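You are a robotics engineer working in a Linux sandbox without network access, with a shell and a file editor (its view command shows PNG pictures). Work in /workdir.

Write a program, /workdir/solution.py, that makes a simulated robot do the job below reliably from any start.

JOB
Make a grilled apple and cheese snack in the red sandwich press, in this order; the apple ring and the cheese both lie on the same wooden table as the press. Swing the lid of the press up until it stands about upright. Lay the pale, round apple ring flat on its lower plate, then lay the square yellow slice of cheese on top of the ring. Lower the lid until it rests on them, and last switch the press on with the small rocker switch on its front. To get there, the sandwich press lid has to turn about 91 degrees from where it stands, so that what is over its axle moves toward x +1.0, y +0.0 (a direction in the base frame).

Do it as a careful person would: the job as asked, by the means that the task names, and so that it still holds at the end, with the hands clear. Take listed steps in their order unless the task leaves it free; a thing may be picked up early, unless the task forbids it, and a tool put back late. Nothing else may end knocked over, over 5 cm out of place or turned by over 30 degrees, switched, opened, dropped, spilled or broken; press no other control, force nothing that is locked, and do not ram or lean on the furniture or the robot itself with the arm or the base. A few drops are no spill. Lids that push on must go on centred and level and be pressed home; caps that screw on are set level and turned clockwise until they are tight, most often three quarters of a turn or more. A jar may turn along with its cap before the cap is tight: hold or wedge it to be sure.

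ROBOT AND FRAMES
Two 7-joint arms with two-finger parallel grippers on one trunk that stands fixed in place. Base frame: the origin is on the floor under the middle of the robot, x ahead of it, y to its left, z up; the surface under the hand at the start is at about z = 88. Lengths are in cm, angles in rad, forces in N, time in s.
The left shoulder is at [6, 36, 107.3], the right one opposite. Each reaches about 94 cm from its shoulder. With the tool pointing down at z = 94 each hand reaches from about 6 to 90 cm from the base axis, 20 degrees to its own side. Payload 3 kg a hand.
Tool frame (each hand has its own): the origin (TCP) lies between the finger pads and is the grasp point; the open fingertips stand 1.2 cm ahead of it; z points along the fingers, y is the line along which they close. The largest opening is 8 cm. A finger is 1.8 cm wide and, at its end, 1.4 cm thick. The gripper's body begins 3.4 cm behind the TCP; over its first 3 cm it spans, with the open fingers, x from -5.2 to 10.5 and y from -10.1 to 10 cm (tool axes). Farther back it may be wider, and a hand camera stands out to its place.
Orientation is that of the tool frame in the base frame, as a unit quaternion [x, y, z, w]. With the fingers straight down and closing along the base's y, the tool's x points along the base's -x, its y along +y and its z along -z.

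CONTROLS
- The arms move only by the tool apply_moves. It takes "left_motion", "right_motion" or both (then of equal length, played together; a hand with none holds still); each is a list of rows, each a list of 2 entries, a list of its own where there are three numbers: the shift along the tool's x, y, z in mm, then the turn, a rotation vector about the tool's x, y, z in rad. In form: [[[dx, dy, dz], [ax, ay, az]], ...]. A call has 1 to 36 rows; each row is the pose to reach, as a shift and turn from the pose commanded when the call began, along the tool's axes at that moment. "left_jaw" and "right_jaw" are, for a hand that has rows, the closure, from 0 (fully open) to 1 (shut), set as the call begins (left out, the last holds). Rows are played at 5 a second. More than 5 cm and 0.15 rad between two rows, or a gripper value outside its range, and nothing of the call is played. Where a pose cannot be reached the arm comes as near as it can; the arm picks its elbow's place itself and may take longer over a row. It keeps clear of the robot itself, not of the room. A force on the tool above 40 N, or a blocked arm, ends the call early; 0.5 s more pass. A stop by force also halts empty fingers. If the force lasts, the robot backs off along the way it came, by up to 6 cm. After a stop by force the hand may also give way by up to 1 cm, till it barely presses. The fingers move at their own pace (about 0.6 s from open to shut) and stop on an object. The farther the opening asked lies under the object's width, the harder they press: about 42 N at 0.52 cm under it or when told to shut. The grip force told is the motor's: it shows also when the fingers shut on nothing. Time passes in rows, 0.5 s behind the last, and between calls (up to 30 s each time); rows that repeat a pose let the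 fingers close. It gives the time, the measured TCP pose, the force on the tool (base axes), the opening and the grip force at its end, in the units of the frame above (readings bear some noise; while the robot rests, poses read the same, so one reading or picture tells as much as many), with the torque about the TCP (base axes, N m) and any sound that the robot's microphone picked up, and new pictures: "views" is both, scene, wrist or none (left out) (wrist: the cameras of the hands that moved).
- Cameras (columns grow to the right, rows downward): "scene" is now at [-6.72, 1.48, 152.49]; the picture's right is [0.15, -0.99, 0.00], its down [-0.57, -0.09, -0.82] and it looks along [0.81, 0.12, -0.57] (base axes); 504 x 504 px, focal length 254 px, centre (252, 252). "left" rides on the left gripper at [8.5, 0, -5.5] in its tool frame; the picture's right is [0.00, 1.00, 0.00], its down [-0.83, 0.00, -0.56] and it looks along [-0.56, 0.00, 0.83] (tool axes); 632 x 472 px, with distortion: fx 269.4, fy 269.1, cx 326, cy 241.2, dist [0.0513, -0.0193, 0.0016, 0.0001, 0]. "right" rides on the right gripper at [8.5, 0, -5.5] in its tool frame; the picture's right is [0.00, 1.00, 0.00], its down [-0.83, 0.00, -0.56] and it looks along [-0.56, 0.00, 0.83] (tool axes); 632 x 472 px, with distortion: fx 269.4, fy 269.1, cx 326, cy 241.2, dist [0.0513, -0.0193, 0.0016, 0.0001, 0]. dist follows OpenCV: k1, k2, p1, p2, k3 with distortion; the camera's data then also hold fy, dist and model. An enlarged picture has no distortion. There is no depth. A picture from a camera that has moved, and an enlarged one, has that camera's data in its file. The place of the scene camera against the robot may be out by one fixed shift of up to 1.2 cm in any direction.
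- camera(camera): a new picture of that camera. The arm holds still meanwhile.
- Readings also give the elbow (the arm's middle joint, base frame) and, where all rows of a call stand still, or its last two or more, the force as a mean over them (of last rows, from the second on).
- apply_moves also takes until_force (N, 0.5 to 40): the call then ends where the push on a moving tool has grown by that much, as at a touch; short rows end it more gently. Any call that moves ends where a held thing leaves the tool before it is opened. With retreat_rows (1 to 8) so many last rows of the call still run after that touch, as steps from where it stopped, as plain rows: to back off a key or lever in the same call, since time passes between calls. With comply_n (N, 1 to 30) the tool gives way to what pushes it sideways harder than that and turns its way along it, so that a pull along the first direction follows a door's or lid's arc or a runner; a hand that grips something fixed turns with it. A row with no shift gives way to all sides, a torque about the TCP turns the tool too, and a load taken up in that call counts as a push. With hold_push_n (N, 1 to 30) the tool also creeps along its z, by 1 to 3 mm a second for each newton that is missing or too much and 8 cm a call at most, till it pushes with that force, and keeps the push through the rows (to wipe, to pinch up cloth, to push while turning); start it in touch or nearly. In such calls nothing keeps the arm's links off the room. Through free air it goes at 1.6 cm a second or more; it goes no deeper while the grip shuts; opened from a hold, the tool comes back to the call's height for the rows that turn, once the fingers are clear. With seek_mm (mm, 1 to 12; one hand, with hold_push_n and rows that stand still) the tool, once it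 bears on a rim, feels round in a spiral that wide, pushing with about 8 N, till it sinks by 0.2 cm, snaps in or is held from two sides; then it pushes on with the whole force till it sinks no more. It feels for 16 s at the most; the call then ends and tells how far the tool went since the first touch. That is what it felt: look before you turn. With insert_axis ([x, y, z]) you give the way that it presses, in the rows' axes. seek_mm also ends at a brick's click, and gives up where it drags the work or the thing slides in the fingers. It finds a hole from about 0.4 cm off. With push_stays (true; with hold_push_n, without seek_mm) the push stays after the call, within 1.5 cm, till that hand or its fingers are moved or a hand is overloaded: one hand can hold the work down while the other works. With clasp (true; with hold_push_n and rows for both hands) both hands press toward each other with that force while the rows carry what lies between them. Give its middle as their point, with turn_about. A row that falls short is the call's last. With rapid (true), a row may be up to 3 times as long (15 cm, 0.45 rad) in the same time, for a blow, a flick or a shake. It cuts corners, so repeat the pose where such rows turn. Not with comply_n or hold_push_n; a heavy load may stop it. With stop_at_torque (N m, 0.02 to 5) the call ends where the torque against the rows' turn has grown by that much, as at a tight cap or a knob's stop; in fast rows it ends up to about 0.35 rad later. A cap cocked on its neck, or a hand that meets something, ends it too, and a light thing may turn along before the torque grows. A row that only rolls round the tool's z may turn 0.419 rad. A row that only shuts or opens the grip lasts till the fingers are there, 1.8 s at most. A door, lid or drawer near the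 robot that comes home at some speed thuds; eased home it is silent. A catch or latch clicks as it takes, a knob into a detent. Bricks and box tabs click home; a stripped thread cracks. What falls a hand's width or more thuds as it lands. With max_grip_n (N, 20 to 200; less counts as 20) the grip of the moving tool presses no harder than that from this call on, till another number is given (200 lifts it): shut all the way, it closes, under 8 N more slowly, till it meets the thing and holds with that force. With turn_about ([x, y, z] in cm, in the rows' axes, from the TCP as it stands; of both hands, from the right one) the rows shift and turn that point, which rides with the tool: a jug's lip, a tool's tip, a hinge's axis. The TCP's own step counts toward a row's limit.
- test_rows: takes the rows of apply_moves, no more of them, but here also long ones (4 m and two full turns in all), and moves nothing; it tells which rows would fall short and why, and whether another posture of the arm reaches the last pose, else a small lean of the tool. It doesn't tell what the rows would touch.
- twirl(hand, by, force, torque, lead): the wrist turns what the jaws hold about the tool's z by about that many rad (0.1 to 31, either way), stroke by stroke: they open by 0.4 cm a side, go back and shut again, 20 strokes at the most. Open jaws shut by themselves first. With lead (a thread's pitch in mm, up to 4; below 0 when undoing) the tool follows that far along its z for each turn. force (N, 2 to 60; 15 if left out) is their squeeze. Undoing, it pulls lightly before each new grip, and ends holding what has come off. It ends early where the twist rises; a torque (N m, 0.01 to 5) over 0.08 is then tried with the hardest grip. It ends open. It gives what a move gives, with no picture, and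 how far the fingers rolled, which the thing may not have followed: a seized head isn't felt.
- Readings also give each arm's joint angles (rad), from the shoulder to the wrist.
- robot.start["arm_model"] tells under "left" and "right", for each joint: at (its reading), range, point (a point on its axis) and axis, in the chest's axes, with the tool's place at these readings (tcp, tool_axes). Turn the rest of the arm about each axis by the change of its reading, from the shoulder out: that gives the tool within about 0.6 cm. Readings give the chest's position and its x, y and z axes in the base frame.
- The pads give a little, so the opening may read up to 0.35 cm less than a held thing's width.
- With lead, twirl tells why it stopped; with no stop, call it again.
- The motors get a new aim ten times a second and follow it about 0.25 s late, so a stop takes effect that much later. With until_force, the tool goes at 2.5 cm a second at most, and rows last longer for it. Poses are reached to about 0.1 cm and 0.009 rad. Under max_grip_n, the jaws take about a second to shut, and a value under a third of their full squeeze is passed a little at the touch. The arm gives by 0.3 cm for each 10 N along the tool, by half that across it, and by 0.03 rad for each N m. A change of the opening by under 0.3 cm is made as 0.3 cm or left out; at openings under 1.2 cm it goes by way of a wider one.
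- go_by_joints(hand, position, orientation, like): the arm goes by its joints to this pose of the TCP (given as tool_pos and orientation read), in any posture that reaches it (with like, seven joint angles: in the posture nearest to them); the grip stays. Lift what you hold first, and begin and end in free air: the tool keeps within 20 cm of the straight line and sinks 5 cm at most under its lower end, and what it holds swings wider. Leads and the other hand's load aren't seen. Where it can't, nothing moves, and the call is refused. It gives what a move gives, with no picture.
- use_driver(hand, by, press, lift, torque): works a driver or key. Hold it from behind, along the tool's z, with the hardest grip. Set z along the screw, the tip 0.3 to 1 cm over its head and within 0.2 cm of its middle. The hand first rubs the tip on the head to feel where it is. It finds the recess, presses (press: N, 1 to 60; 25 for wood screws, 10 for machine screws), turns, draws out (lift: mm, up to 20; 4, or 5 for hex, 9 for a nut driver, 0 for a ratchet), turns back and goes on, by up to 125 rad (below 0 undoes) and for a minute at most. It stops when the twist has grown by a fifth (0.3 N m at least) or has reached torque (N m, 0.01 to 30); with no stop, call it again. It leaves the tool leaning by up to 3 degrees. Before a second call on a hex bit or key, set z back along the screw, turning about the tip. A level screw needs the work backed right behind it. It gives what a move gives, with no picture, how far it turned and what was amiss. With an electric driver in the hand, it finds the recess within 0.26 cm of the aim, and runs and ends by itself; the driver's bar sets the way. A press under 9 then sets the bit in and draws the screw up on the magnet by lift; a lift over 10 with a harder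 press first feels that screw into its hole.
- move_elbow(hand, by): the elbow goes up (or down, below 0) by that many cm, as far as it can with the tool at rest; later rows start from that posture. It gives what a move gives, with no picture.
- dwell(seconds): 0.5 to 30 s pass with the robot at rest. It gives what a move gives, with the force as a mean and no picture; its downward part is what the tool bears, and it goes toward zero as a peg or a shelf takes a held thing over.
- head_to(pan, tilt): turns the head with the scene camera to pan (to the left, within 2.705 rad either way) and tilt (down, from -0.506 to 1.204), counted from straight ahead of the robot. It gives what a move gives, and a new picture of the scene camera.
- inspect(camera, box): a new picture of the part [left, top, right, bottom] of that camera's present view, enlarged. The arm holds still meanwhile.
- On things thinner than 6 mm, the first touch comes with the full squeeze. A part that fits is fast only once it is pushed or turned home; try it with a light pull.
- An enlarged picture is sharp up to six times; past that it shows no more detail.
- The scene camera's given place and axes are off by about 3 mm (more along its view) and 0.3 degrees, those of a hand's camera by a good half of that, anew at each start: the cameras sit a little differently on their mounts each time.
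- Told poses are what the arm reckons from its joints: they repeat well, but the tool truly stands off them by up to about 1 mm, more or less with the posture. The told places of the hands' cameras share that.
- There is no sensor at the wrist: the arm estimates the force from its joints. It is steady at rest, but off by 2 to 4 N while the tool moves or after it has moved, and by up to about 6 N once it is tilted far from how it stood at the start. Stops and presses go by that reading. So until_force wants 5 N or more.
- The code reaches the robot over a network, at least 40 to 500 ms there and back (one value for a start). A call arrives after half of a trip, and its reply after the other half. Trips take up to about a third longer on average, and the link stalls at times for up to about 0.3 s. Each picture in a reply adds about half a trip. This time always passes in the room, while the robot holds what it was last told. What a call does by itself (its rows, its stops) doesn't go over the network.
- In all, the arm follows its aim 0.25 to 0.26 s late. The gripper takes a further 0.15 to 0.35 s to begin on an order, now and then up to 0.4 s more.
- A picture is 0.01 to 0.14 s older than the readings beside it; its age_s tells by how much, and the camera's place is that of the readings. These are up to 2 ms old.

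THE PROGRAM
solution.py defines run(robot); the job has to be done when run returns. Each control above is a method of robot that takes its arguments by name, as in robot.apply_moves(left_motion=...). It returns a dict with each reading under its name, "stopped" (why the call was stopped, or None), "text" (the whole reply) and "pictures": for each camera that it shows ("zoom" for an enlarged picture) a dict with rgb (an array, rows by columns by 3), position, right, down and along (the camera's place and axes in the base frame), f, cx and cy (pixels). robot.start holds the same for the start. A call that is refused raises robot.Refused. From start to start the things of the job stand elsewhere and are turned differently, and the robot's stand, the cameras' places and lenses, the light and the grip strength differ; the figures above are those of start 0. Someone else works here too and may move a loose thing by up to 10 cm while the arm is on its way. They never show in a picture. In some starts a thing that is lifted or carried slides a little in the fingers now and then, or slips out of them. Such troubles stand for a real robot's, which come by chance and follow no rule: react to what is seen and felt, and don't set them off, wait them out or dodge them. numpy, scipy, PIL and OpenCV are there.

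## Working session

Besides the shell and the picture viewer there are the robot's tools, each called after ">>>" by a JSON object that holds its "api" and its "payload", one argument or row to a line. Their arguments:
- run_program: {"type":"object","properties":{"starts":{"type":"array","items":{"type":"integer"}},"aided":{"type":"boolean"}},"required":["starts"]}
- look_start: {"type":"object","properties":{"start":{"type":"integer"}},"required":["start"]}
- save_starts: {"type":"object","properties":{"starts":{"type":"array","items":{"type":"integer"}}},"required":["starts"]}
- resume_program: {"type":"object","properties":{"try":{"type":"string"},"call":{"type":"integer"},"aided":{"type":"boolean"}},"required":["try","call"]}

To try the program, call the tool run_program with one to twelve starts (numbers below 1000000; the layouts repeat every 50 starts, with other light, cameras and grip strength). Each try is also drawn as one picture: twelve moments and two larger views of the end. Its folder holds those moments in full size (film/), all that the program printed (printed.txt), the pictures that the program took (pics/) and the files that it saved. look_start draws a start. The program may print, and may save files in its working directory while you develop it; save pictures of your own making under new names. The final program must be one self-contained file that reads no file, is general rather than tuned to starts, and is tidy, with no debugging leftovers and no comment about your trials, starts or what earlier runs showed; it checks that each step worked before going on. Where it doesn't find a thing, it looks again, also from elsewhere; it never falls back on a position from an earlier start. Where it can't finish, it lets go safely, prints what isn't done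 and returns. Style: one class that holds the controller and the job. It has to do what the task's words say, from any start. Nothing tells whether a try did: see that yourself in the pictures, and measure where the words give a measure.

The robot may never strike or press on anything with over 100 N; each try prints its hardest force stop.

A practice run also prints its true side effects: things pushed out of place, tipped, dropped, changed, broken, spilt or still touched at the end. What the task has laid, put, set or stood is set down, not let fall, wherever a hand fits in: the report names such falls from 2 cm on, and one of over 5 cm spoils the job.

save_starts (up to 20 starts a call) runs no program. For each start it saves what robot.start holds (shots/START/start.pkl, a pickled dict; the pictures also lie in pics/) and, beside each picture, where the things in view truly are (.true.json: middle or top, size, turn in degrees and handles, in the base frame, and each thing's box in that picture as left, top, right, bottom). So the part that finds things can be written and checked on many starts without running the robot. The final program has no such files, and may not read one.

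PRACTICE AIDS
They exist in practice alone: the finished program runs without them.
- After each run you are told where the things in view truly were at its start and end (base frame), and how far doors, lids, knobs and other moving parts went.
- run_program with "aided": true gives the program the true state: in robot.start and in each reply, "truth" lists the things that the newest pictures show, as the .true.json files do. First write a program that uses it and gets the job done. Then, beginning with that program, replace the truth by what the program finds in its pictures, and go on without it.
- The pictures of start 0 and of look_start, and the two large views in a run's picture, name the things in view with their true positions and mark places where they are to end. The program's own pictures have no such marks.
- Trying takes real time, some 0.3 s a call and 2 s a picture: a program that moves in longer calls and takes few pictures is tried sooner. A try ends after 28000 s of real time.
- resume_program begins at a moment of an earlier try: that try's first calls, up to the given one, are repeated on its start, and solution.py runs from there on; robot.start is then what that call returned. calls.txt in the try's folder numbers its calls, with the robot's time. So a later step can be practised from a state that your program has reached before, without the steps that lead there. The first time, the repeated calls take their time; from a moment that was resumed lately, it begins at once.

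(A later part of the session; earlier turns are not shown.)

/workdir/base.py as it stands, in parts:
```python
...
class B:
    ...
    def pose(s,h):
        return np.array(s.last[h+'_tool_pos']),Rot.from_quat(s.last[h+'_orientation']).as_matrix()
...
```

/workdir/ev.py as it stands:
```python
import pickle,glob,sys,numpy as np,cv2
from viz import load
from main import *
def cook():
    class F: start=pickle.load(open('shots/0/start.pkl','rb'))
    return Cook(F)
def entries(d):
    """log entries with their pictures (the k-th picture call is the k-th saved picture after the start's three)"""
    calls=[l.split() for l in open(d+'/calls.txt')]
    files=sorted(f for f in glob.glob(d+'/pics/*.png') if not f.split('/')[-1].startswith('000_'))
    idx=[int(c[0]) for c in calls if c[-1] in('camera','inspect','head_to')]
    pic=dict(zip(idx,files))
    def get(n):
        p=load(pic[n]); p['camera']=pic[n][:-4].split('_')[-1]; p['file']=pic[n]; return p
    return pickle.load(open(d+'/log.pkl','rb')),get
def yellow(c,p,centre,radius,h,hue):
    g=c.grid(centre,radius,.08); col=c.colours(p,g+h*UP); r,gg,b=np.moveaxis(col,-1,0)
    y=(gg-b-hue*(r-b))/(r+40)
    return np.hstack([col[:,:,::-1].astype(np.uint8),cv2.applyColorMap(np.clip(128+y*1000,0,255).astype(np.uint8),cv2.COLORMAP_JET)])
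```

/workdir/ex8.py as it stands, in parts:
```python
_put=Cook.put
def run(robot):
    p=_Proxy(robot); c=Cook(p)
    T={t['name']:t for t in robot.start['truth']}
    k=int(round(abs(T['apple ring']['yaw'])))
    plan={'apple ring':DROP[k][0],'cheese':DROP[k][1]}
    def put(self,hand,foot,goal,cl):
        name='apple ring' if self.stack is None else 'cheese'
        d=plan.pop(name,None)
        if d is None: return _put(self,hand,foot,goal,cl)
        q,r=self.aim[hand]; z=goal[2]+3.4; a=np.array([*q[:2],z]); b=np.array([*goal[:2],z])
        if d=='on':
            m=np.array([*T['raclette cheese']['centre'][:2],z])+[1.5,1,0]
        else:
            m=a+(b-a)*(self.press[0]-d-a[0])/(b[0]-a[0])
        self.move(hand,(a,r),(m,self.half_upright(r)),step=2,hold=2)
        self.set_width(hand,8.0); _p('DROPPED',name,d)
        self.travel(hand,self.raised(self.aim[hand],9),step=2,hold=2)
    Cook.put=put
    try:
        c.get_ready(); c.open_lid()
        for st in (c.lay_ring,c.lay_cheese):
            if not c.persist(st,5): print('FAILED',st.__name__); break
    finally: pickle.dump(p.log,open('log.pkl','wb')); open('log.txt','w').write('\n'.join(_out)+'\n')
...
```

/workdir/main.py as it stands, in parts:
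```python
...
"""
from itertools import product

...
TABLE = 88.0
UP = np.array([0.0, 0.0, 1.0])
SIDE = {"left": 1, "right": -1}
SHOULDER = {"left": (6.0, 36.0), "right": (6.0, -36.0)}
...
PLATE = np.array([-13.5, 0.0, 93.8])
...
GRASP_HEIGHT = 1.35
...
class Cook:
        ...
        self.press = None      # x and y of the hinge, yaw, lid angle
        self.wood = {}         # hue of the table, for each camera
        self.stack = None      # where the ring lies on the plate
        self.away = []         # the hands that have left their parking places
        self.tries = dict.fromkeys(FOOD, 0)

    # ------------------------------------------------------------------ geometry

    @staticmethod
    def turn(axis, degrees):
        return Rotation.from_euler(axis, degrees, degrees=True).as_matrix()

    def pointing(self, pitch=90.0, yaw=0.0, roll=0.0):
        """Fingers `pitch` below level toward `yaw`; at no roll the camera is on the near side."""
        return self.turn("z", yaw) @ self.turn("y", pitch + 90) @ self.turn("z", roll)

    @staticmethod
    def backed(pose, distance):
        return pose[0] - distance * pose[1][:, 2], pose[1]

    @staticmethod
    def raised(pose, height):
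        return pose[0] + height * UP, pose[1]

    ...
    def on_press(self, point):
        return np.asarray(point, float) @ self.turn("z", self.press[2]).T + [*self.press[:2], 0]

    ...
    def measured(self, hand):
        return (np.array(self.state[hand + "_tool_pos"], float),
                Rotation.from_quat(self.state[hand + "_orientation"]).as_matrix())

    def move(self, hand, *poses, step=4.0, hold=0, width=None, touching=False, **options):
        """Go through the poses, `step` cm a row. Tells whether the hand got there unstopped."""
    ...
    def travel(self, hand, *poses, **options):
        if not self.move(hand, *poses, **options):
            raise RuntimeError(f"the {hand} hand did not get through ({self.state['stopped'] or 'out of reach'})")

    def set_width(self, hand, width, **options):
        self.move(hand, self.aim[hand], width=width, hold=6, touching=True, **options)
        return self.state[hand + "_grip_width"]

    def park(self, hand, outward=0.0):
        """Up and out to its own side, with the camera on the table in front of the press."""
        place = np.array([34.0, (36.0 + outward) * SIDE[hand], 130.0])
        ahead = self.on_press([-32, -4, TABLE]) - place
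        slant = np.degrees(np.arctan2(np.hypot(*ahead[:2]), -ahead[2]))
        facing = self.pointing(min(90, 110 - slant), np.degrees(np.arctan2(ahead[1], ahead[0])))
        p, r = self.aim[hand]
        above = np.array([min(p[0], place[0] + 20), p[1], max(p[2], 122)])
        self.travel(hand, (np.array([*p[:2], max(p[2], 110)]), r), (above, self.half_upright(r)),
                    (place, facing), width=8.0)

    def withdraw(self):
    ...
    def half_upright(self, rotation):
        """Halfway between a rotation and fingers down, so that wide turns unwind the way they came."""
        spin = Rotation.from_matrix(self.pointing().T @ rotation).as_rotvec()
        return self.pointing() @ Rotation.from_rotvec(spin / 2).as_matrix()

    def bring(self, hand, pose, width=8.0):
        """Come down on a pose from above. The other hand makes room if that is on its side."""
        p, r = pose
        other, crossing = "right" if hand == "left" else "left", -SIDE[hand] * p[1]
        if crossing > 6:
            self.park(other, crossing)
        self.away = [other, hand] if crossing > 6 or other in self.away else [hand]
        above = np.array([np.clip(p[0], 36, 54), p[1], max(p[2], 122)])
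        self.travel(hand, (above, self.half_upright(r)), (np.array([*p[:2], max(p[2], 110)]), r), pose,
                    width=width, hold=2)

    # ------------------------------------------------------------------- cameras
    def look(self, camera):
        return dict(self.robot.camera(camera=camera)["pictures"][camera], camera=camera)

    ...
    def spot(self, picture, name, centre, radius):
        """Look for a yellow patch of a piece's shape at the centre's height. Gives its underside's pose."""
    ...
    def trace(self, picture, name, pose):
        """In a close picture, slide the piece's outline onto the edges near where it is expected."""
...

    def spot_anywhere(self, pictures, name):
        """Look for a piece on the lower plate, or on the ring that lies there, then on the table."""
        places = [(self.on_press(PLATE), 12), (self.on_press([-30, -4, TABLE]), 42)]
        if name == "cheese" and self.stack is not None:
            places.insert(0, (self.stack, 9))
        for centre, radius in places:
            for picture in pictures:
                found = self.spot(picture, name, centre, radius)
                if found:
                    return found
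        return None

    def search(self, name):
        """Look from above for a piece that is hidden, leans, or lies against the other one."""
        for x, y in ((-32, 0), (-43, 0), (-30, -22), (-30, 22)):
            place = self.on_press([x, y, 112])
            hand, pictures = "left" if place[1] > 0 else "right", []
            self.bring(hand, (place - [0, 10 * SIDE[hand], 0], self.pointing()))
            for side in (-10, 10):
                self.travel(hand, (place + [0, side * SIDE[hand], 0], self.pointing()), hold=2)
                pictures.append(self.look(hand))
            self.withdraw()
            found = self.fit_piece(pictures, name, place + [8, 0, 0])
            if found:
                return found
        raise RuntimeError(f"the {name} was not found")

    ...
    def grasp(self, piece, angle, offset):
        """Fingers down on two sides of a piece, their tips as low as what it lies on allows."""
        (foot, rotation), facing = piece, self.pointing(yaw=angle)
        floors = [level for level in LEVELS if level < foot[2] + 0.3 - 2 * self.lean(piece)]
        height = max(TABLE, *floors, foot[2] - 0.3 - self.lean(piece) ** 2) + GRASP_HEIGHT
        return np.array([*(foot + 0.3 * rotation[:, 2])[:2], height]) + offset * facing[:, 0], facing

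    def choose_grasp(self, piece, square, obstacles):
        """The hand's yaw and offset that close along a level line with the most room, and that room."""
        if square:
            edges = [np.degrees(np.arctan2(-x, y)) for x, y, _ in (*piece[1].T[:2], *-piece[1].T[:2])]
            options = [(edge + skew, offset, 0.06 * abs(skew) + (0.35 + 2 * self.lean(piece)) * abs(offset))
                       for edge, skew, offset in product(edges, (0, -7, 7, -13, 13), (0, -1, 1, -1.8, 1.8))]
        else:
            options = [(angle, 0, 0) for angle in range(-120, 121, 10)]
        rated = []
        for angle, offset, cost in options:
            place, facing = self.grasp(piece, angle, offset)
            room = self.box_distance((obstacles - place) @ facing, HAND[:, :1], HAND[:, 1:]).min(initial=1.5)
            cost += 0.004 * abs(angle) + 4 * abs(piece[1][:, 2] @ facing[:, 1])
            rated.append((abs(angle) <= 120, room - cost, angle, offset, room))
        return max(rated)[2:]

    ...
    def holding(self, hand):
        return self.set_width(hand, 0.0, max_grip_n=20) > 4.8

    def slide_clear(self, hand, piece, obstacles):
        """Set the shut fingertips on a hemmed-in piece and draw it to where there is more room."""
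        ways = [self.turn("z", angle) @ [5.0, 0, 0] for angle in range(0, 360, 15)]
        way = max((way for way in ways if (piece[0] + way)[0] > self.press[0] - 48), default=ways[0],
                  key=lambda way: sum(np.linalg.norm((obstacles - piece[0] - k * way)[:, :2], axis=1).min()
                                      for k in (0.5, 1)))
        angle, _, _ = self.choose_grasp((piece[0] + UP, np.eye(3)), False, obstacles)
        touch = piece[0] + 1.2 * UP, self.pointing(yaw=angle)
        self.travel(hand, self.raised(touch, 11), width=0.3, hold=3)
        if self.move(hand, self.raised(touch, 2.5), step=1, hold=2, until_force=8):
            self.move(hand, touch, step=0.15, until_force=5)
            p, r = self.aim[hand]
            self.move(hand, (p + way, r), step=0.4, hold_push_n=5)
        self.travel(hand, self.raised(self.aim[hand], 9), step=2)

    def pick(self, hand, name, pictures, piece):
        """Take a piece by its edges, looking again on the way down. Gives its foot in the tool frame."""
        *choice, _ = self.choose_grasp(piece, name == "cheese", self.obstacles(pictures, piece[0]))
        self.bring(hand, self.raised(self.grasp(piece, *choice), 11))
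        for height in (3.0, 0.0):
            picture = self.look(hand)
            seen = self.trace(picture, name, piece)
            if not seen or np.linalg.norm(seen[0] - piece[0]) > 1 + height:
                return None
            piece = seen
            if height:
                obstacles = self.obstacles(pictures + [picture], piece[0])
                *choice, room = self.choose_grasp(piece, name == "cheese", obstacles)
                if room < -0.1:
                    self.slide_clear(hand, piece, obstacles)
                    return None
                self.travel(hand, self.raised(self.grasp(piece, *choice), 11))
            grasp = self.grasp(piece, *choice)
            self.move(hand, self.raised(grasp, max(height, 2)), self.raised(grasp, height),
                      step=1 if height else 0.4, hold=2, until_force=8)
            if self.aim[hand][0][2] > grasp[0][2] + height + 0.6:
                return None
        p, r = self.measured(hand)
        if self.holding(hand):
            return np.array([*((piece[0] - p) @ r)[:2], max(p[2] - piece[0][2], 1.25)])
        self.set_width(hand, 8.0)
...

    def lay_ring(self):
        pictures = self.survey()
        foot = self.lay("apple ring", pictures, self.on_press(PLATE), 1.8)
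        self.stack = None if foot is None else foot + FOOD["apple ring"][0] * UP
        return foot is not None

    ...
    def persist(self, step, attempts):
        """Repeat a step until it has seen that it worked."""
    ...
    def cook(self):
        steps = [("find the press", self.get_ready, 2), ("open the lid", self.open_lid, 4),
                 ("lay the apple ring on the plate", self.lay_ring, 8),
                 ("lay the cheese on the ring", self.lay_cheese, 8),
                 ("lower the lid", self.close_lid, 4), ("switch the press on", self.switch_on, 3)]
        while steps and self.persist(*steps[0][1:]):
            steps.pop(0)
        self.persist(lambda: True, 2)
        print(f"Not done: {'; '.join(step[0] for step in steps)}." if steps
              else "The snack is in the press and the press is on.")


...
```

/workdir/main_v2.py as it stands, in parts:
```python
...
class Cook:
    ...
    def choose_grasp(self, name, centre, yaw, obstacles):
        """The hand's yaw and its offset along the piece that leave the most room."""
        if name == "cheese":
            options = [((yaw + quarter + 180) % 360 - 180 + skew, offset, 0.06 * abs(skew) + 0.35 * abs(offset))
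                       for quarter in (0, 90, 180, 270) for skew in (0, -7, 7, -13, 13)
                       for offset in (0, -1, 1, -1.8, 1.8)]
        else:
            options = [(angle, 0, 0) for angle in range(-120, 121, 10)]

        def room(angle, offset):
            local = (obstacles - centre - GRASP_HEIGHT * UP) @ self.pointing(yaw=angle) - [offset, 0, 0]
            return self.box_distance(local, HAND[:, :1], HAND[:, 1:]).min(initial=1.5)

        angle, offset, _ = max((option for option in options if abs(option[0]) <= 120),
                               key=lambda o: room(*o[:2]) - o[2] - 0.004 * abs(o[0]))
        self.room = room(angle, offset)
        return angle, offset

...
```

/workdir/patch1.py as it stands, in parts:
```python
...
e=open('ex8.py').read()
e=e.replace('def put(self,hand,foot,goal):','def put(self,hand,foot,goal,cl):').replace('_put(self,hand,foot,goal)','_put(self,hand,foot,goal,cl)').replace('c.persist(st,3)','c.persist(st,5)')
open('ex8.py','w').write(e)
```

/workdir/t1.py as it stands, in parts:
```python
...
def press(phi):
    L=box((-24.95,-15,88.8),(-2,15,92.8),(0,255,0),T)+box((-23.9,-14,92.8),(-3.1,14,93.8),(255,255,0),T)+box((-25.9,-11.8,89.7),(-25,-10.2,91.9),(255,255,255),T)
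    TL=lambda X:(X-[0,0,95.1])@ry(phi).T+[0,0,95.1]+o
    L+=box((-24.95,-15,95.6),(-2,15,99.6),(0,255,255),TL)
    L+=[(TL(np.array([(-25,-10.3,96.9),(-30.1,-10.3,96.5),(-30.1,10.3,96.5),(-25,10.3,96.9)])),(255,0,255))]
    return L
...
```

```bash
cd /workdir && for s in 111; do echo == $s; sed -n '/DROPPED/,$p' runs/016_start$s/log.txt | grep -v -E "fit_press|> spot.*NONE"| cut -c1-230 | head -60; done; for s in 105; do echo == $s;  sed -n '/DROPPED/,$p' runs/016_start$s/log.txt | grep -E "DROP|fit_piece|trace|STOP|grasp|slide|w=[0-7]\.[0-8]" | sed -E 's/q=\[[^]]*\]//' | cut -c1-150; done
```

```text
== 111
DROPPED apple ring 25.5
#35 t=82 l n=7 [53.72, -2.62, 106.31] F[0.9, 0.6, 1.5] w=7.97 g=0.1 q=[0.5, 0.2, 0.2, 1.8, -0.0, 1.1, 0.7]  
   > trace apple ring left share 0.28 NONE at [65.74, 0.2, 93.8] err [15.44, 3.4, 5.0] tyaw 132.0 (0.0s)
#37 t=86 l n=16 [34.17, 35.91, 130.1] F[0.1, 0.6, 0.2] w=7.97 g=0.1 q=[0.6, -1.0, -0.4, 2.3, -0.0, 1.6, -1.0]  
#38 t=89 r n=12 [34.0, -36.04, 130.03] F[-0.9, 0.6, 0.9] w=8.0 g=0.0 q=[0.6, -1.0, -0.4, 2.3, -0.1, 1.6, -0.9]  
#42 t=95 r n=12 [33.98, -45.52, 129.98] F[-0.2, 0.5, 1.8] w=8.0 g=0.0 q=[0.6, -1.1, -0.6, 2.2, -0.1, 1.7, -1.1]  
#43 t=100 l n=19 [47.44, -9.49, 111.97] F[-1.1, -0.2, 0.4] w=7.97 g=0.1 q=[0.5, 0.2, 0.4, 1.7, -0.1, 1.3, 0.9]  
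#44 t=101 l n=3 [47.31, -9.65, 111.99] F[-0.6, -0.1, 0.6] w=7.97 g=0.0 q=[0.5, 0.2, 0.4, 1.7, -0.1, 1.3, 0.9]  
#46 t=104 l n=8 [47.35, 10.36, 111.94] F[-1.0, -0.1, 0.6] w=7.97 g=0.0 q=[0.3, -0.2, 0.2, 2.2, 0.1, 1.2, 0.5]  
#48 t=109 l n=15 [33.85, 35.93, 130.06] F[2.0, -2.3, -0.4] w=7.97 g=0.1 q=[0.5, -1.0, -0.4, 2.3, -0.0, 1.6, -1.0]  
#49 t=112 r n=12 [33.94, -36.08, 129.95] F[-0.4, 0.2, 0.0] w=8.0 g=0.1 q=[0.6, -1.0, -0.4, 2.3, -0.1, 1.6, -0.9]  
   > fit_piece apple ring share [1.0, 1.0] [50.11, -3.25, 89.13] normal [0.14, 0.21, 0.97] true [50.3, -3.2, 89.1] (4.9s)
   > choose_grasp [40.0, 0.0] room -0.34 n=1531 (0.0s)
#50 t=122 l n=21 [50.27, -3.21, 100.8] F[0.0, -0.9, 0.6] w=7.97 g=0.0 q=[0.4, 0.2, 0.4, 2.0, -0.1, 1.0, 1.5]  
   > trace apple ring left share 1.00 [50.22, -3.41, 88.84] moved [0.15, -0.1] yaw 74 err [-0.04, -0.15, 0.03] tyaw 132.0 (0.1s)
   > choose_grasp [40.0, 0.0] room -0.34 n=1525 (0.0s)
   > choose_grasp [0.0, 0.0] room 0.79 n=1525 (0.0s)
#52 t=126 l n=9 [50.23, -3.39, 101.11] F[-0.4, -0.3, 0.1] w=3.97 g=0.1 q=[0.3, 0.2, 0.4, 2.0, -0.1, 1.0, 0.8]  
#53 t=131 l n=11 [50.22, -3.45, 92.46] F[0.0, -0.9, 1.0] w=0.37 g=0.0 q=[0.4, 0.3, 0.4, 2.0, -0.2, 0.8, 0.8]  
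#54 t=135 l n=17 [50.21, -3.41, 90.72] F[2.0, -0.8, 0.6] w=0.37 g=0.1 q=[0.4, 0.4, 0.4, 2.1, -0.2, 0.7, 0.9] STOP stopped in row 15 (left hand): the force on the tool changed by as much as was asked; the commanded pose now lies on
#55 t=138 l n=13 [48.9, 1.41, 90.64] F[0.8, 0.1, 2.8] w=0.37 g=0.0 q=[0.3, 0.3, 0.4, 2.2, -0.2, 0.7, 0.8]  
#56 t=140 l n=5 [48.95, 1.43, 99.58] F[0.4, -0.8, 2.7] w=0.37 g=0.0 q=[0.3, 0.1, 0.4, 2.2, -0.1, 0.9, 0.7]  
   > slide_clear done (0.1s)
#57 t=145 l n=17 [34.02, 35.99, 129.89] F[0.1, -1.0, 0.3] w=7.97 g=0.0 q=[0.4, -1.0, -0.4, 2.3, 0.1, 1.6, -1.1]  
#61 t=150 r n=12 [34.04, -45.66, 129.97] F[-1.1, 1.0, 1.7] w=8.0 g=0.0 q=[0.6, -1.1, -0.6, 2.2, -0.1, 1.7, -1.1]  
#62 t=155 l n=19 [47.34, -9.59, 112.07] F[0.6, 0.6, 0.8] w=7.97 g=0.0 q=[0.3, 0.2, 0.5, 1.7, -0.1, 1.3, 0.9]  
#63 t=156 l n=3 [47.32, -9.69, 111.96] F[1.2, 1.5, 0.3] w=7.97 g=0.1 q=[0.3, 0.2, 0.5, 1.7, -0.1, 1.3, 0.9]  
#65 t=159 l n=8 [47.28, 10.47, 112.07] F[0.4, 0.3, 1.5] w=7.97 g=0.0 q=[0.2, -0.2, 0.4, 2.2, 0.1, 1.2, 0.5]  
#67 t=164 l n=15 [33.93, 35.93, 129.96] F[0.5, -0.2, 0.8] w=7.97 g=0.0 q=[0.4, -1.0, -0.4, 2.3, 0.1, 1.6, -1.1]  
#68 t=167 r n=12 [33.96, -36.01, 129.93] F[-0.6, -0.6, 0.5] w=8.0 g=0.0 q=[0.6, -1.0, -0.4, 2.3, -0.1, 1.6, -0.9]  
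   > fit_piece apple ring share [1.0, 1.0] [49.2, 0.42, 88.88] normal [0.12, 0.14, 0.98] true [49.4, 0.5, 88.9] (4.3s)
   > choose_grasp [50.0, 0.0] room -0.45 n=1749 (0.0s)
#69 t=177 l n=23 [49.11, 0.42, 100.56] F[0.1, 0.4, -0.1] w=7.97 g=0.1 q=[0.1, 0.1, 0.6, 2.1, -0.1, 0.9, 1.6]  
   > trace apple ring left share 1.00 [49.37, 0.23, 88.59] moved [0.2, -0.15] yaw -40 err [0.0, -0.23, -0.02] tyaw 131.0 (0.1s)
   > choose_grasp [50.0, 0.0] room -0.45 n=1750 (0.0s)
   > choose_grasp [0.0, 0.0] room 0.54 n=1750 (0.0s)
#71 t=181 l n=10 [49.44, 0.25, 100.78] F[-0.6, 2.0, 0.9] w=3.16 g=0.1 q=[0.1, 0.1, 0.6, 2.1, -0.1, 0.9, 0.8]  
#72 t=186 l n=11 [49.33, 0.25, 92.3] F[0.3, 1.5, 0.0] w=0.47 g=0.1 q=[0.1, 0.3, 0.6, 2.2, -0.2, 0.7, 0.9]  
#73 t=190 l n=17 [49.4, 0.17, 90.72] F[-0.2, 0.1, 2.0] w=0.47 g=0.1 q=[0.1, 0.3, 0.6, 2.2, -0.3, 0.7, 0.9] STOP stopped in row 13 (left hand): the force on the tool changed by as much as was asked; the commanded pose now lies on t
#74 t=193 l n=13 [48.12, 5.04, 89.8] F[-1.0, 0.1, 3.9] w=0.47 g=0.1 q=[0.0, 0.2, 0.6, 2.3, -0.2, 0.6, 0.8]  
#75 t=195 l n=5 [48.02, 5.05, 98.74] F[0.7, 0.5, 0.4] w=0.47 g=0.1 q=[0.0, 0.0, 0.6, 2.3, -0.0, 0.8, 0.7]  
   > slide_clear done (0.1s)
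#76 t=199 l n=17 [33.95, 35.87, 130.06] F[0.7, 0.4, -0.3] w=8.0 g=0.1 q=[0.2, -0.9, -0.3, 2.3, 0.2, 1.6, -1.2]  
#80 t=205 r n=12 [34.01, -45.68, 129.92] F[0.2, 1.6, 1.1] w=8.0 g=0.1 q=[0.6, -1.1, -0.6, 2.2, -0.1, 1.7, -1.1]  
#81 t=210 l n=19 [47.34, -9.68, 112.11] F[-1.2, 0.4, 0.5] w=8.0 g=0.0 q=[0.1, 0.2, 0.8, 1.7, -0.2, 1.3, 0.9]  
#82 t=211 l n=3 [47.31, -9.69, 111.94] F[0.0, 0.7, -0.1] w=8.0 g=0.0 q=[0.2, 0.2, 0.8, 1.7, -0.2, 1.3, 1.0]  
#84 t=214 l n=8 [47.14, 10.4, 111.99] F[-0.5, 0.8, 1.1] w=8.0 g=0.1 q=[-0.1, -0.3, 0.6, 2.2, 0.2, 1.2, 0.4]  
#86 t=218 l n=15 [33.96, 35.84, 130.19] F[1.1, -0.6, -0.6] w=8.0 g=0.0 q=[0.2, -0.9, -0.3, 2.3, 0.2, 1.6, -1.2]  
#87 t=222 r n=12 [33.99, -35.99, 129.97] F[0.0, 0.2, 0.3] w=8.0 g=0.0 q=[0.6, -1.0, -0.4, 2.3, -0.1, 1.6, -0.9]  
   > fit_piece apple ring share [1.0, 1.0] [48.83, 2.68, 88.31] normal [0.02, 0.02, 1.0] true [49.0, 2.7, 88.3] (4.3s)
   > choose_grasp [0.0, 0.0] room -0.41 n=1828 (0.0s)
#88 t=231 l n=19 [49.02, 2.67, 100.33] F[0.2, 1.3, 1.4] w=8.0 g=0.0 q=[-0.0, 0.1, 0.7, 2.2, -0.1, 0.9, 0.7]  
   > trace apple ring left share 1.00 [48.87, 2.72, 88.01] moved [0.05, 0.05] yaw -31 err [-0.12, 0.03, 0.01] tyaw 130.0 (0.1s)
   > choose_grasp [0.0, 0.0] room -0.41 n=1848 (0.0s)
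   > choose_grasp [0.0, 0.0] room 0.15 n=1848 (0.0s)
#90 t=234 l n=4 [48.86, 2.77, 100.23] F[0.8, 2.6, 1.6] w=5.7 g=0.1 q=[-0.0, 0.1, 0.7, 2.2, -0.1, 0.9, 0.7]  
#91 t=239 l n=11 [48.89, 2.7, 91.69] F[0.4, -0.3, 1.5] w=0.22 g=0.1 q=[-0.0, 0.3, 0.7, 2.2, -0.2, 0.7, 0.8]  
#92 t=243 l n=17 [48.9, 2.72, 89.8] F[-0.4, -0.6, 0.2] w=0.22 g=0.0 q=[0.0, 0.3, 0.6, 2.2, -0.3, 0.7, 0.9] STOP stopped in row 16 (left hand): the force on the tool changed by as much as was asked; the commanded pose now lies on t
#93 t=246 l n=13 [47.58, 7.48, 89.77] F[0.0, -1.8, 6.3] w=0.19 g=0.0 q=[-0.1, 0.2, 0.7, 2.4, -0.2, 0.6, 0.7]  
#94 t=248 l n=5 [47.56, 7.58, 98.58] F[0.2, -0.5, -1.1] w=0.22 g=0.1 q=[-0.1, -0.0, 0.7, 2.3, 0.0, 0.8, 0.6]  
== 105
DROPPED apple ring 26.5
   > trace apple ring right share 0.35 NONE at [60.9, -0.06, 93.8] err [13.3, 3.54, 3.4] tyaw -36.0 (0.1s)
   > fit_piece apple ring share [1.0, 1.0] [47.85, -3.54, 90.47] normal [-0.82, 0.02, 0.57] true [47.6, -3.6, 90.7] (4.7s)
   > choose_grasp [0.0, 0.0] room 0.83 n=2241 (0.0s)
   > trace apple ring right share 1.00 [48.09, -3.54, 90.3] moved [0.0, 0.0] yaw -87 err [0.25, 0.06, -0.23] tyaw -36.0 (0.1s)
   > choose_grasp [0.0, 0.0] room 0.83 n=2242 (0.0s)
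   > trace apple ring right share 1.00 [48.24, -3.59, 90.3] moved [0.15, -0.05] yaw -87 err [0.4, 0.01, -0.23] tyaw -36.0 (0.1s)
#54 t=114 r n=7 [47.96, -3.58, 90.76] F[1.6, 0.7, 1.7] w=5.67 g=18.0   
#55 t=117 r n=14 [60.75, -0.01, 100.29] F[2.6, -0.9, -1.6] w=5.67 g=18.2   
#56 t=119 r n=7 [60.74, -0.03, 100.3] F[2.6, -1.0, -1.4] w=5.67 g=17.9   
#57 t=122 r n=15 [60.7, -0.13, 96.49] F[2.1, -0.3, -0.2] w=5.67 g=18.0  STOP stopped in row 11 (right hand): the force on the tool changed by as much 
#58 t=123 r n=9 [60.66, -0.12, 96.49] F[3.0, -0.2, -1.7] w=5.67 g=18.4  STOP stopped in row 3 (right hand): the force on the tool changed by as much a
   > trace apple ring right share 1.00 [60.99, -0.02, 93.8] moved [0.1, 0.1] yaw -0 err [0.09, 0.08, 0.0] tyaw -22.0 (0.1s)
   > choose_grasp [-0.0, 0.0] room 1.50 n=715 (0.1s)
   > trace cheese right share 1.00 [39.47, -6.29, 88.0] moved [-0.25, 0.75] yaw 91 err [0.07, 0.11, 0.05] tyaw 92.0 (0.4s)
   > choose_grasp [-89.0, 0.0] room 0.88 n=851 (0.1s)
   > trace cheese right share 0.97 [39.37, -6.24, 88.0] moved [-0.1, 0.05] yaw 91 err [-0.03, 0.16, 0.05] tyaw 92.0 (0.4s)
#72 t=154 r n=7 [39.39, -6.25, 89.35] F[3.3, 1.2, 1.3] w=6.45 g=20.4   
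#73 t=157 r n=13 [48.37, -3.71, 97.79] F[0.3, 0.1, -1.7] w=6.47 g=17.4   
DROPPED cheese 26
   > trace cheese right share 0.55 NONE at [60.99, -0.02, 94.4] err [14.59, 3.78, 3.75] tyaw 127.0 (0.4s)
   > fit_piece cheese share [1.0, 1.0] [46.67, -3.62, 90.79] normal [-0.57, 0.02, 0.82] true [46.4, -3.8, 91.1] (4.4s)
   > choose_grasp [23.2, 0.0] room 0.20 n=1610 (0.1s)
   > trace cheese right share 1.00 [46.88, -3.58, 90.42] moved [-0.05, 0.05] yaw 47 err [0.22, 0.23, -0.31] tyaw 127.0 (0.4s)
   > choose_grasp [23.2, 0.0] room 0.20 n=1972 (0.1s)
   > trace cheese right share 1.00 [46.88, -3.63, 90.42] moved [0.0, -0.05] yaw 47 err [0.22, 0.18, -0.31] tyaw 127.0 (0.4s)
#94 t=202 r n=10 [46.65, -3.54, 93.9] F[0.2, -0.3, -0.5] w=7.97 g=0.2  STOP stopped in row 3 (right hand): the force on the tool changed by as much as
   > fit_piece cheese share [1.0, 1.0] [46.66, -3.63, 90.76] normal [-0.56, -0.0, 0.83] true [46.4, -3.8, 91.1] (4.1s)
   > choose_grasp [23.72, 0.0] room 0.15 n=1612 (0.1s)
   > trace cheese right share 1.00 [46.92, -3.58, 90.39] moved [0.0, 0.05] yaw -53 err [0.26, 0.22, -0.34] tyaw 127.0 (0.3s)
   > choose_grasp [23.72, 0.0] room 0.15 n=2281 (0.1s)
   > trace cheese right share 1.00 [46.92, -3.58, 90.39] moved [0.0, 0.0] yaw -52 err [0.26, 0.22, -0.34] tyaw 127.0 (0.3s)
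#112 t=241 r n=10 [46.82, -3.61, 93.95] F[1.3, 0.4, 0.2] w=7.95 g=0.1  STOP stopped in row 3 (right hand): the force on the tool changed by as much as
   > fit_piece cheese share [1.0, 1.0] [46.64, -3.63, 90.81] normal [-0.56, 0.01, 0.83] true [46.4, -3.8, 91.1] (4.4s)
   > choose_grasp [23.68, 0.0] room 0.15 n=1654 (0.1s)
   > trace cheese right share 1.00 [46.9, -3.58, 90.44] moved [0.0, 0.05] yaw -53 err [0.24, 0.22, -0.29] tyaw 127.0 (0.4s)
   > choose_grasp [23.68, 0.0] room 0.15 n=1836 (0.1s)
   > trace cheese right share 1.00 [46.9, -3.63, 90.44] moved [0.0, -0.05] yaw -53 err [0.24, 0.17, -0.29] tyaw 127.0 (0.4s)
#130 t=280 r n=10 [46.7, -3.54, 93.95] F[0.0, -0.8, -0.9] w=7.97 g=0.0  STOP stopped in row 3 (right hand): the force on the tool changed by as much a
   > fit_piece cheese share [1.0, 1.0] [46.65, -3.64, 90.8] normal [-0.56, 0.01, 0.83] true [46.4, -3.8, 91.1] (4.2s)
   > choose_grasp [23.47, 0.0] room 0.17 n=1750 (0.1s)
   > trace cheese right share 1.00 [46.91, -3.59, 90.43] moved [0.0, 0.05] yaw -132 err [0.25, 0.21, -0.3] tyaw 127.0 (0.3s)
   > choose_grasp [24.44, 0.0] room 0.06 n=1931 (0.1s)
   > trace cheese right share 1.00 [46.86, -3.59, 90.43] moved [-0.05, 0.0] yaw -132 err [0.2, 0.21, -0.3] tyaw 127.0 (0.3s)
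#148 t=319 r n=10 [46.74, -3.58, 93.98] F[1.3, 0.1, 0.9] w=7.97 g=0.3  STOP stopped in row 3 (right hand): the force on the tool changed by as much as
```

View /workdir/runs/016_start111/film.png

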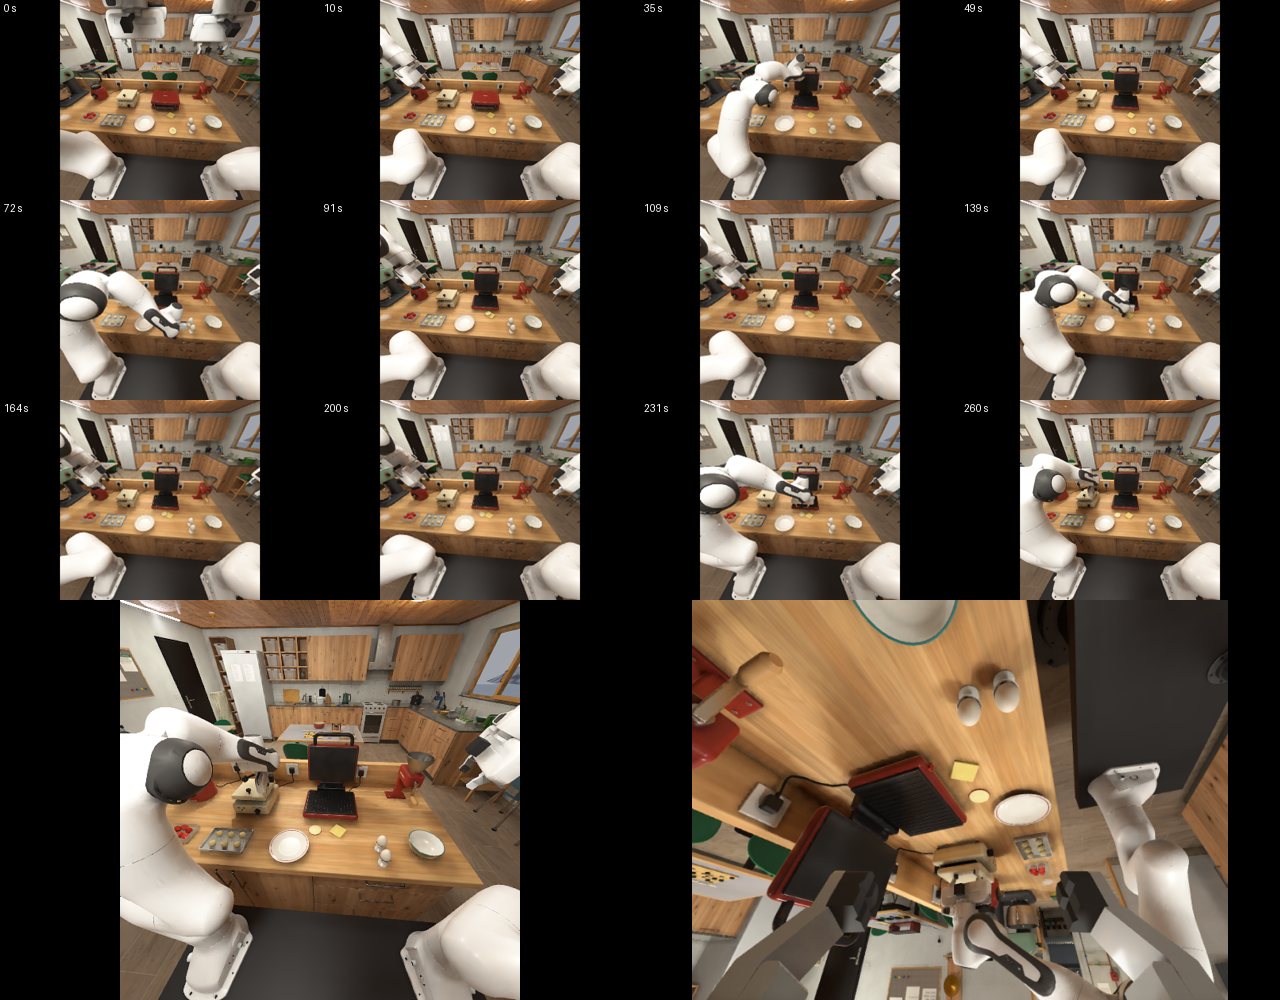

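```bash
cd /workdir && sed -n '/^#94/,$p' runs/016_start111/log.txt | cut -c1-250
```

```text
#94 t=248 l n=5 [47.56, 7.58, 98.58] F[0.2, -0.5, -1.1] w=0.22 g=0.1 q=[-0.1, -0.0, 0.7, 2.3, 0.0, 0.8, 0.6]  
   > slide_clear done (0.1s)
#95 t=253 l n=17 [34.11, 35.93, 129.98] F[-0.3, 0.5, -0.6] w=7.97 g=0.2 q=[0.2, -0.9, -0.3, 2.3, 0.2, 1.6, -1.2]  
   > fit_press True ['l', 'r'] [79.31, 0.07, -0.54, 100.43] err [-0.09, 0.07, -0.54, 0.43] q [0.35, 0.18, 1649.0] (0.8s)
   > spot apple ring left r42 [64.13, 35.66, 88.0] e=0.92 err [16.33, 28.46, 0.0] dyaw -40 (0.1s)
   > choose_grasp [-80.0, 0.0] room 1.50 n=61 (0.0s)
#99 t=260 l n=17 [64.18, 35.9, 101.42] F[-1.3, -1.5, 2.8] w=7.97 g=0.1 q=[0.1, 0.2, -0.1, 2.0, 0.0, 1.0, -1.4] STOP stopped in row 17 (left hand): the force on the tool passed its limit at 70 N (the readings are from after the stop); the commanded po
```

```bash
cd /workdir && cat > t21.py <<'E'
from ev import *
from itertools import combinations
c=cook(); res=[]
for d in sorted(glob.glob('runs/01[13]_*')):
    log,get=entries(d); done=set(); s=d[9:]
    for e in log:
        if e[0]=='spot' and e[4]==42 and (e[1],e[2]) not in done and e[5] and e[5]['centre'][2]<89:
            try: pics=[get(e[1]+k) for k in range(3)]
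            except KeyError: continue
            if [p['camera'] for p in pics]!=['left','right','scene']: continue
            done.add((e[1],e[2])); c.wood=e[6]
            f=[c.spot(p,e[2],e[3],42) for p in pics]
            s+=f" | {e[2][0]} "+' '.join('--' if o is None else '%.1f'%np.linalg.norm((o[0]-e[5]['centre'])[:2]) for o in f)
            g=[o for o in f if o]
            s+=' d=%.1f'%min([np.linalg.norm(a[0]-b[0]) for a,b in combinations(g,2)],default=99)
    print(s)
E
python3 t21.py
```

```text
start52 | a 0.4 0.3 0.7 d=0.2 | c 0.4 0.4 0.7 d=0.1 | c 0.4 0.4 0.7 d=0.0
start53 | a 0.4 0.4 0.5 d=0.4 | c 0.4 0.5 0.5 d=0.7 | c 0.4 0.5 0.6 d=0.7 | c 0.4 0.4 0.5 d=0.7
start55 | a 0.1 0.3 0.2 d=0.1 | c 0.2 -- 0.5 d=0.7 | c 0.2 -- 0.4 d=0.6
start56 | a 0.6 -- 1.0 d=1.2 | c 0.3 0.6 1.3 d=0.9 | a 0.4 -- 1.1 d=1.2 | c 0.3 0.6 1.3 d=0.9 | c 0.3 0.6 1.3 d=0.9
start57 | a 0.6 0.2 1.2 d=0.8 | c 0.3 0.3 1.2 d=0.7 | c 0.4 0.4 1.1 d=0.8
start58 | a 0.4 0.5 1.7 d=0.7 | c 0.1 1.3 1.0 d=0.8 | c 0.1 -- 0.9 d=0.8
start60 | a 0.5 0.8 0.3 d=0.3 | c 0.4 0.8 0.3 d=0.2 | c 0.4 0.8 0.4 d=0.0
start62 | a 0.4 0.3 1.3 d=0.4 | c 0.4 0.4 1.5 d=0.3 | c 0.5 0.6 1.4 d=0.4
start63 | a 0.7 0.3 0.5 d=0.2 | c 0.5 0.4 0.6 d=0.3 | c 0.5 0.4 0.6 d=0.3 | c 0.5 0.6 0.7 d=0.2
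start64 | a 0.2 0.5 -- d=0.5 | c 0.3 0.4 0.8 d=0.1 | c 0.4 0.4 0.7 d=0.1 | c 0.4 0.5 0.8 d=0.1
start65 | a 0.3 0.4 0.1 d=0.4 | c 0.1 0.6 0.3 d=0.2 | c 0.1 0.7 0.2 d=0.2
start66 | a 0.6 0.2 0.4 d=0.3 | c 0.3 0.4 0.5 d=0.3 | a 0.5 0.2 0.5 d=0.3 | c 0.4 0.4 0.5 d=0.2 | c 0.3 0.4 0.5 d=0.2
start67 | a 0.3 0.5 0.2 d=0.2 | c 0.2 0.4 0.3 d=0.2 | c 0.3 0.4 0.3 d=0.1
start68 | a 0.2 0.4 0.7 d=0.3 | c 0.2 0.6 0.8 d=0.2 | c 0.1 0.5 0.8 d=0.3
start69 | a 0.5 0.1 0.5 d=0.6 | c 0.3 0.2 0.7 d=0.4 | c 0.3 0.2 0.7 d=0.5
start72 | a 0.6 0.4 1.0 d=0.7 | c 0.5 0.5 0.9 d=0.6 | c 0.5 0.5 0.8 d=0.5
start73 | a 0.7 0.3 0.6 d=0.9 | c 0.6 0.8 0.6 d=1.0 | a 0.7 0.5 0.5 d=0.9 | c 0.6 -- 0.6 d=1.0 | c 0.6 0.3 0.6 d=0.8
start74 | a 0.4 0.2 1.0 d=0.3 | c 0.4 0.3 0.8 d=0.2 | c 0.5 0.3 0.8 d=0.4 | c -- 0.4 -- d=99.0
start75 | a -- 0.4 0.5 d=0.7 | c -- 0.5 0.6 d=0.7 | c -- 0.5 0.6 d=0.6
start76 | a 0.7 0.1 0.6 d=0.5 | c 0.5 0.2 0.6 d=0.5 | c 0.4 0.1 0.6 d=0.5
start77 | a 0.8 0.1 1.3 d=0.8 | c -- 0.2 1.4 d=1.3 | c -- -- 1.4 d=99.0
start78 | a 0.2 0.2 0.7 d=0.1 | c 0.3 0.3 0.6 d=0.1 | c 0.3 0.4 0.7 d=0.1
```

```bash
cd /workdir && cat > patch3.py <<'E'
s=open('main.py').read()
def between(a,b,new):
    global s
    i=s.index(a); j=s.index(b,i); s=s[:i]+new+s[j:]
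def rep(a,b):
    global s
    assert s.count(a)==1,(a,s.count(a)); s=s.replace(a,b)
rep('from itertools import product','from itertools import combinations, product')
rep('''    @staticmethod
    def lean(pose):''','''    @staticmethod
    def at_height(pose, z):
        return np.array([*pose[0][:2], z]), pose[1]

    @staticmethod
    def lean(pose):''')
rep('''        self.travel(hand, (np.array([*p[:2], max(p[2], 110)]), r), (above, self.half_upright(r)),
                    (place, facing), width=8.0)
''','''        self.travel(hand, self.at_height((p, r), max(p[2], 110)), (above, self.half_upright(r)),
                    (place, facing), width=8.0)
''')
rep('''        self.travel(hand, (above, self.half_upright(r)), (np.array([*p[:2], max(p[2], 110)]), r), pose,
                    width=width, hold=2)
''','''        self.travel(hand, (above, self.half_upright(r)), self.at_height(pose, max(p[2], 110)), width=width, hold=1)
        self.travel(hand, pose, step=1, hold=2, until_force=12)
''')
between('    def spot_anywhere','    def search(','''    def spot_anywhere(self, pictures, name):
        """Where two cameras agree on a piece: on the ring in the press, on the plate or on the table."""
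        places = [(self.on_press(PLATE), 12), (self.on_press([-30, -4, TABLE]), 42)]
        if name == "cheese" and self.stack is not None:
            places.insert(0, (self.stack, 9))
        for centre, radius in places:
            found = filter(None, (self.spot(picture, name, centre, radius) for picture in pictures))
            for one, other in combinations(found, 2):
                if np.linalg.norm(one[0] - other[0]) < 2.5:
                    return one
        return None

''')
rep('''        height = max(TABLE, *floors, foot[2] - 0.3 - self.lean(piece) ** 2) + GRASP_HEIGHT
        return np.array([*(foot + 0.3 * rotation[:, 2])[:2], height]) + offset * facing[:, 0], facing
''','''        height = max(TABLE, *floors, foot[2] - 0.3) + GRASP_HEIGHT
        return self.at_height((foot + offset * facing[:, 0], facing), height)
''')
rep('''        (foot, rotation), facing = piece, self.pointing(yaw=angle)
''','''        foot, facing = piece[0], self.pointing(yaw=angle)
''')
rep('0.06 * abs(skew) + (0.35 + 2 * self.lean(piece)) * abs(offset))','0.06 * abs(skew) + 0.35 * abs(offset))')
between('    def slide_clear','    def lay_ring','''    def slide_clear(self, hand, piece, obstacles):
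        """Set the shut fingertips on a piece that leans or is hemmed in, and draw it into the open."""
        ways = [self.turn("z", angle) @ [5.0, 0, 0] for angle in range(0, 360, 15)]
        way = max((way for way in ways if (piece[0] + way)[0] > self.press[0] - 48), default=ways[0],
                  key=lambda way: sum(np.linalg.norm((obstacles - piece[0] - k * way)[:, :2], axis=1).min(initial=9)
                                      for k in (0.5, 1)))
        angle, _, _ = self.choose_grasp((piece[0] + UP, np.eye(3)), False, obstacles)
        touch = piece[0] + 1.2 * UP, self.pointing(yaw=angle)
        self.travel(hand, self.at_height(self.aim[hand], touch[0][2] + 11), step=2)
        self.travel(hand, self.raised(touch, 11), width=0.3, hold=3)
        if self.move(hand, self.raised(touch, 3), step=1, hold=2, until_force=8):
            self.move(hand, touch, step=0.15, until_force=5)
            p, r = self.aim[hand]
            self.move(hand, (p + way, r), step=0.4, hold_push_n=5)
        self.travel(hand, self.raised(self.aim[hand], 9), step=2)

    def pick(self, hand, name, pictures, piece):
        """Take a piece by its edges, looking again on the way down. Gives its foot in the tool frame."""
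        *choice, _ = self.choose_grasp(piece, name == "cheese", self.obstacles(pictures, piece[0]))
        self.bring(hand, self.raised(self.grasp(piece, *choice), 11))
        for height in (3.0, 0.0):
            picture = self.look(hand)
            seen = self.trace(picture, name, piece)
            if not seen or np.linalg.norm(seen[0] - piece[0]) > 1 + height:
                return None
            piece = seen
            if height:
                obstacles = self.obstacles(pictures + [picture], piece[0])
                *choice, room = self.choose_grasp(piece, name == "cheese", obstacles)
                self.travel(hand, self.raised(self.grasp(piece, *choice), 11))
            grasp = self.grasp(piece, *choice)
            if room > -0.1 and self.lean(piece) < 0.3:
                self.move(hand, self.raised(grasp, max(height, 2)), self.raised(grasp, height),
                          step=1 if height else 0.4, hold=2, until_force=8)
            if self.aim[hand][0][2] > grasp[0][2] + height + 0.6:
                self.slide_clear(hand, piece, obstacles)
                return None
        p, r = self.measured(hand)
        if self.holding(hand):
            return np.array([*((piece[0] - p) @ r)[:2], max(p[2] - piece[0][2], 1.25)])
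        self.set_width(hand, 8.0)
        return None

    def put(self, hand, foot, goal):
        """Carry the held piece over the goal and set it down there, or else on what is under it."""
        facing = self.pointing(yaw=self.press[2])
        place = goal - facing @ foot + 0.05 * UP, facing
        over = self.raised(place, 2.0)
        for _ in range(3):
            arrived = self.move(hand, self.at_height(self.aim[hand], over[0][2]), over, step=2, hold=2)
            held = self.holding(hand)
            if arrived or not held:
                break
        if held:
            below = place if arrived else self.at_height(self.aim[hand], TABLE + foot[2])
            if not self.move(hand, below, step=0.4, hold=2, until_force=6):
                self.move(hand, below, step=0.2, hold=2, until_force=6)
        self.set_width(hand, 8.0)
        self.travel(hand, self.raised(self.aim[hand], 9), step=2, hold=2)

    def lay(self, name, pictures, goal, tolerance):
        """Move a piece to the goal. Gives where it is then seen to lie, if that is near enough."""
        self.tries[name] += 1
        piece = (self.tries[name] % 3 and self.spot_anywhere(pictures, name)) or self.search(name)
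        hand = min(SIDE, key=lambda h: max(np.linalg.norm(p[:2] - SHOULDER[h]) for p in (piece[0], goal)))
        foot = self.pick(hand, name, pictures, piece)
        if foot is None:
            return None
        self.put(hand, foot, goal)
        seen = self.trace(self.look(hand), name, (goal, self.turn("z", self.press[2])))
        return seen[0] if seen and np.linalg.norm(seen[0] - goal) < tolerance else None

''')
rep('self.lay_ring, 8)','self.lay_ring, 10)'); rep('self.lay_cheese, 8)','self.lay_cheese, 10)')
open('main.py','w').write(s)
e=open('ex8.py').read()
e=e.replace('def put(self,hand,foot,goal,cl):','def put(self,hand,foot,goal):').replace('_put(self,hand,foot,goal,cl)','_put(self,hand,foot,goal)').replace('c.persist(st,5)','c.persist(st,7)')
e=e[:e.index('DROP={')]+'DROP={56:(26.5,26),79:(25.5,28),167:(26.5,26),106:(23.5,26.3),6:(27,27.5),132:(25,26.4),169:(26.3,26.6),100:(26.6,26.2)}\n'
open('ex8.py','w').write(e)
E
python3 patch3.py; cat main.py dbg.py ex8.py > solution.py; python3 -c "import solution"; for s in 115 133 101; do echo == $s;  sed -n '/DROPPED/,$p' runs/016_start$s/log.txt | grep -E "DROP|fit_piece|STOP|slide" | sed -E 's/q=\[[^]]*\]//' | cut -c1-150; done
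```

```text
== 115
DROPPED apple ring 25
   > fit_piece apple ring share [1.0, 1.0] [43.77, -10.61, 88.74] normal [-0.07, -0.18, 0.98] true [43.7, -10.6, 88.9] (4.0s)
#50 t=127 r n=17 [43.81, -10.37, 90.7] F[0.3, 0.5, 2.7] w=0.4 g=0.1  STOP stopped in row 13 (right hand): the force on the tool changed by as much as 
   > slide_clear done (0.1s)
   > fit_piece apple ring share [1.0, 1.0] [43.45, -11.76, 88.62] normal [-0.07, -0.14, 0.99] true [43.4, -11.8, 88.8] (4.8s)
#67 t=174 r n=18 [43.57, -11.64, 90.64] F[0.9, 1.2, 2.6] w=0.4 g=0.0  STOP stopped in row 12 (right hand): the force on the tool changed by as much as
   > slide_clear done (0.1s)
   > fit_piece apple ring share [1.0, 1.0] [43.06, -12.41, 88.18] normal [-0.02, -0.03, 1.0] true [43.4, -11.8, 88.8] (4.4s)
DROPPED cheese 29
== 133
DROPPED apple ring 27
   > fit_piece apple ring share [0.95, 1.0] [50.95, -7.31, 88.13] normal [0.03, -0.01, 1.0] true [51.0, -7.5, 88.3] (3.8s)
#60 t=131 l n=8 [65.72, -0.0, 96.04] F[1.8, 1.0, -0.3] w=5.56 g=19.8  STOP stopped in row 6 (left hand): the force on the tool changed by as much as w
#61 t=132 l n=6 [65.7, 0.11, 95.95] F[1.0, 1.3, -0.6] w=5.56 g=20.0  STOP stopped in row 5 (left hand): the force on the tool changed by as much as wa
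DROPPED cheese 27.5
== 101
DROPPED apple ring 26
   > fit_piece apple ring share [1.0, 1.0] [43.72, -1.23, 87.88] normal [0.01, -0.01, 1.0] true [48.7, -2.2, 96.1] (4.0s)
DROPPED cheese 23.7
```

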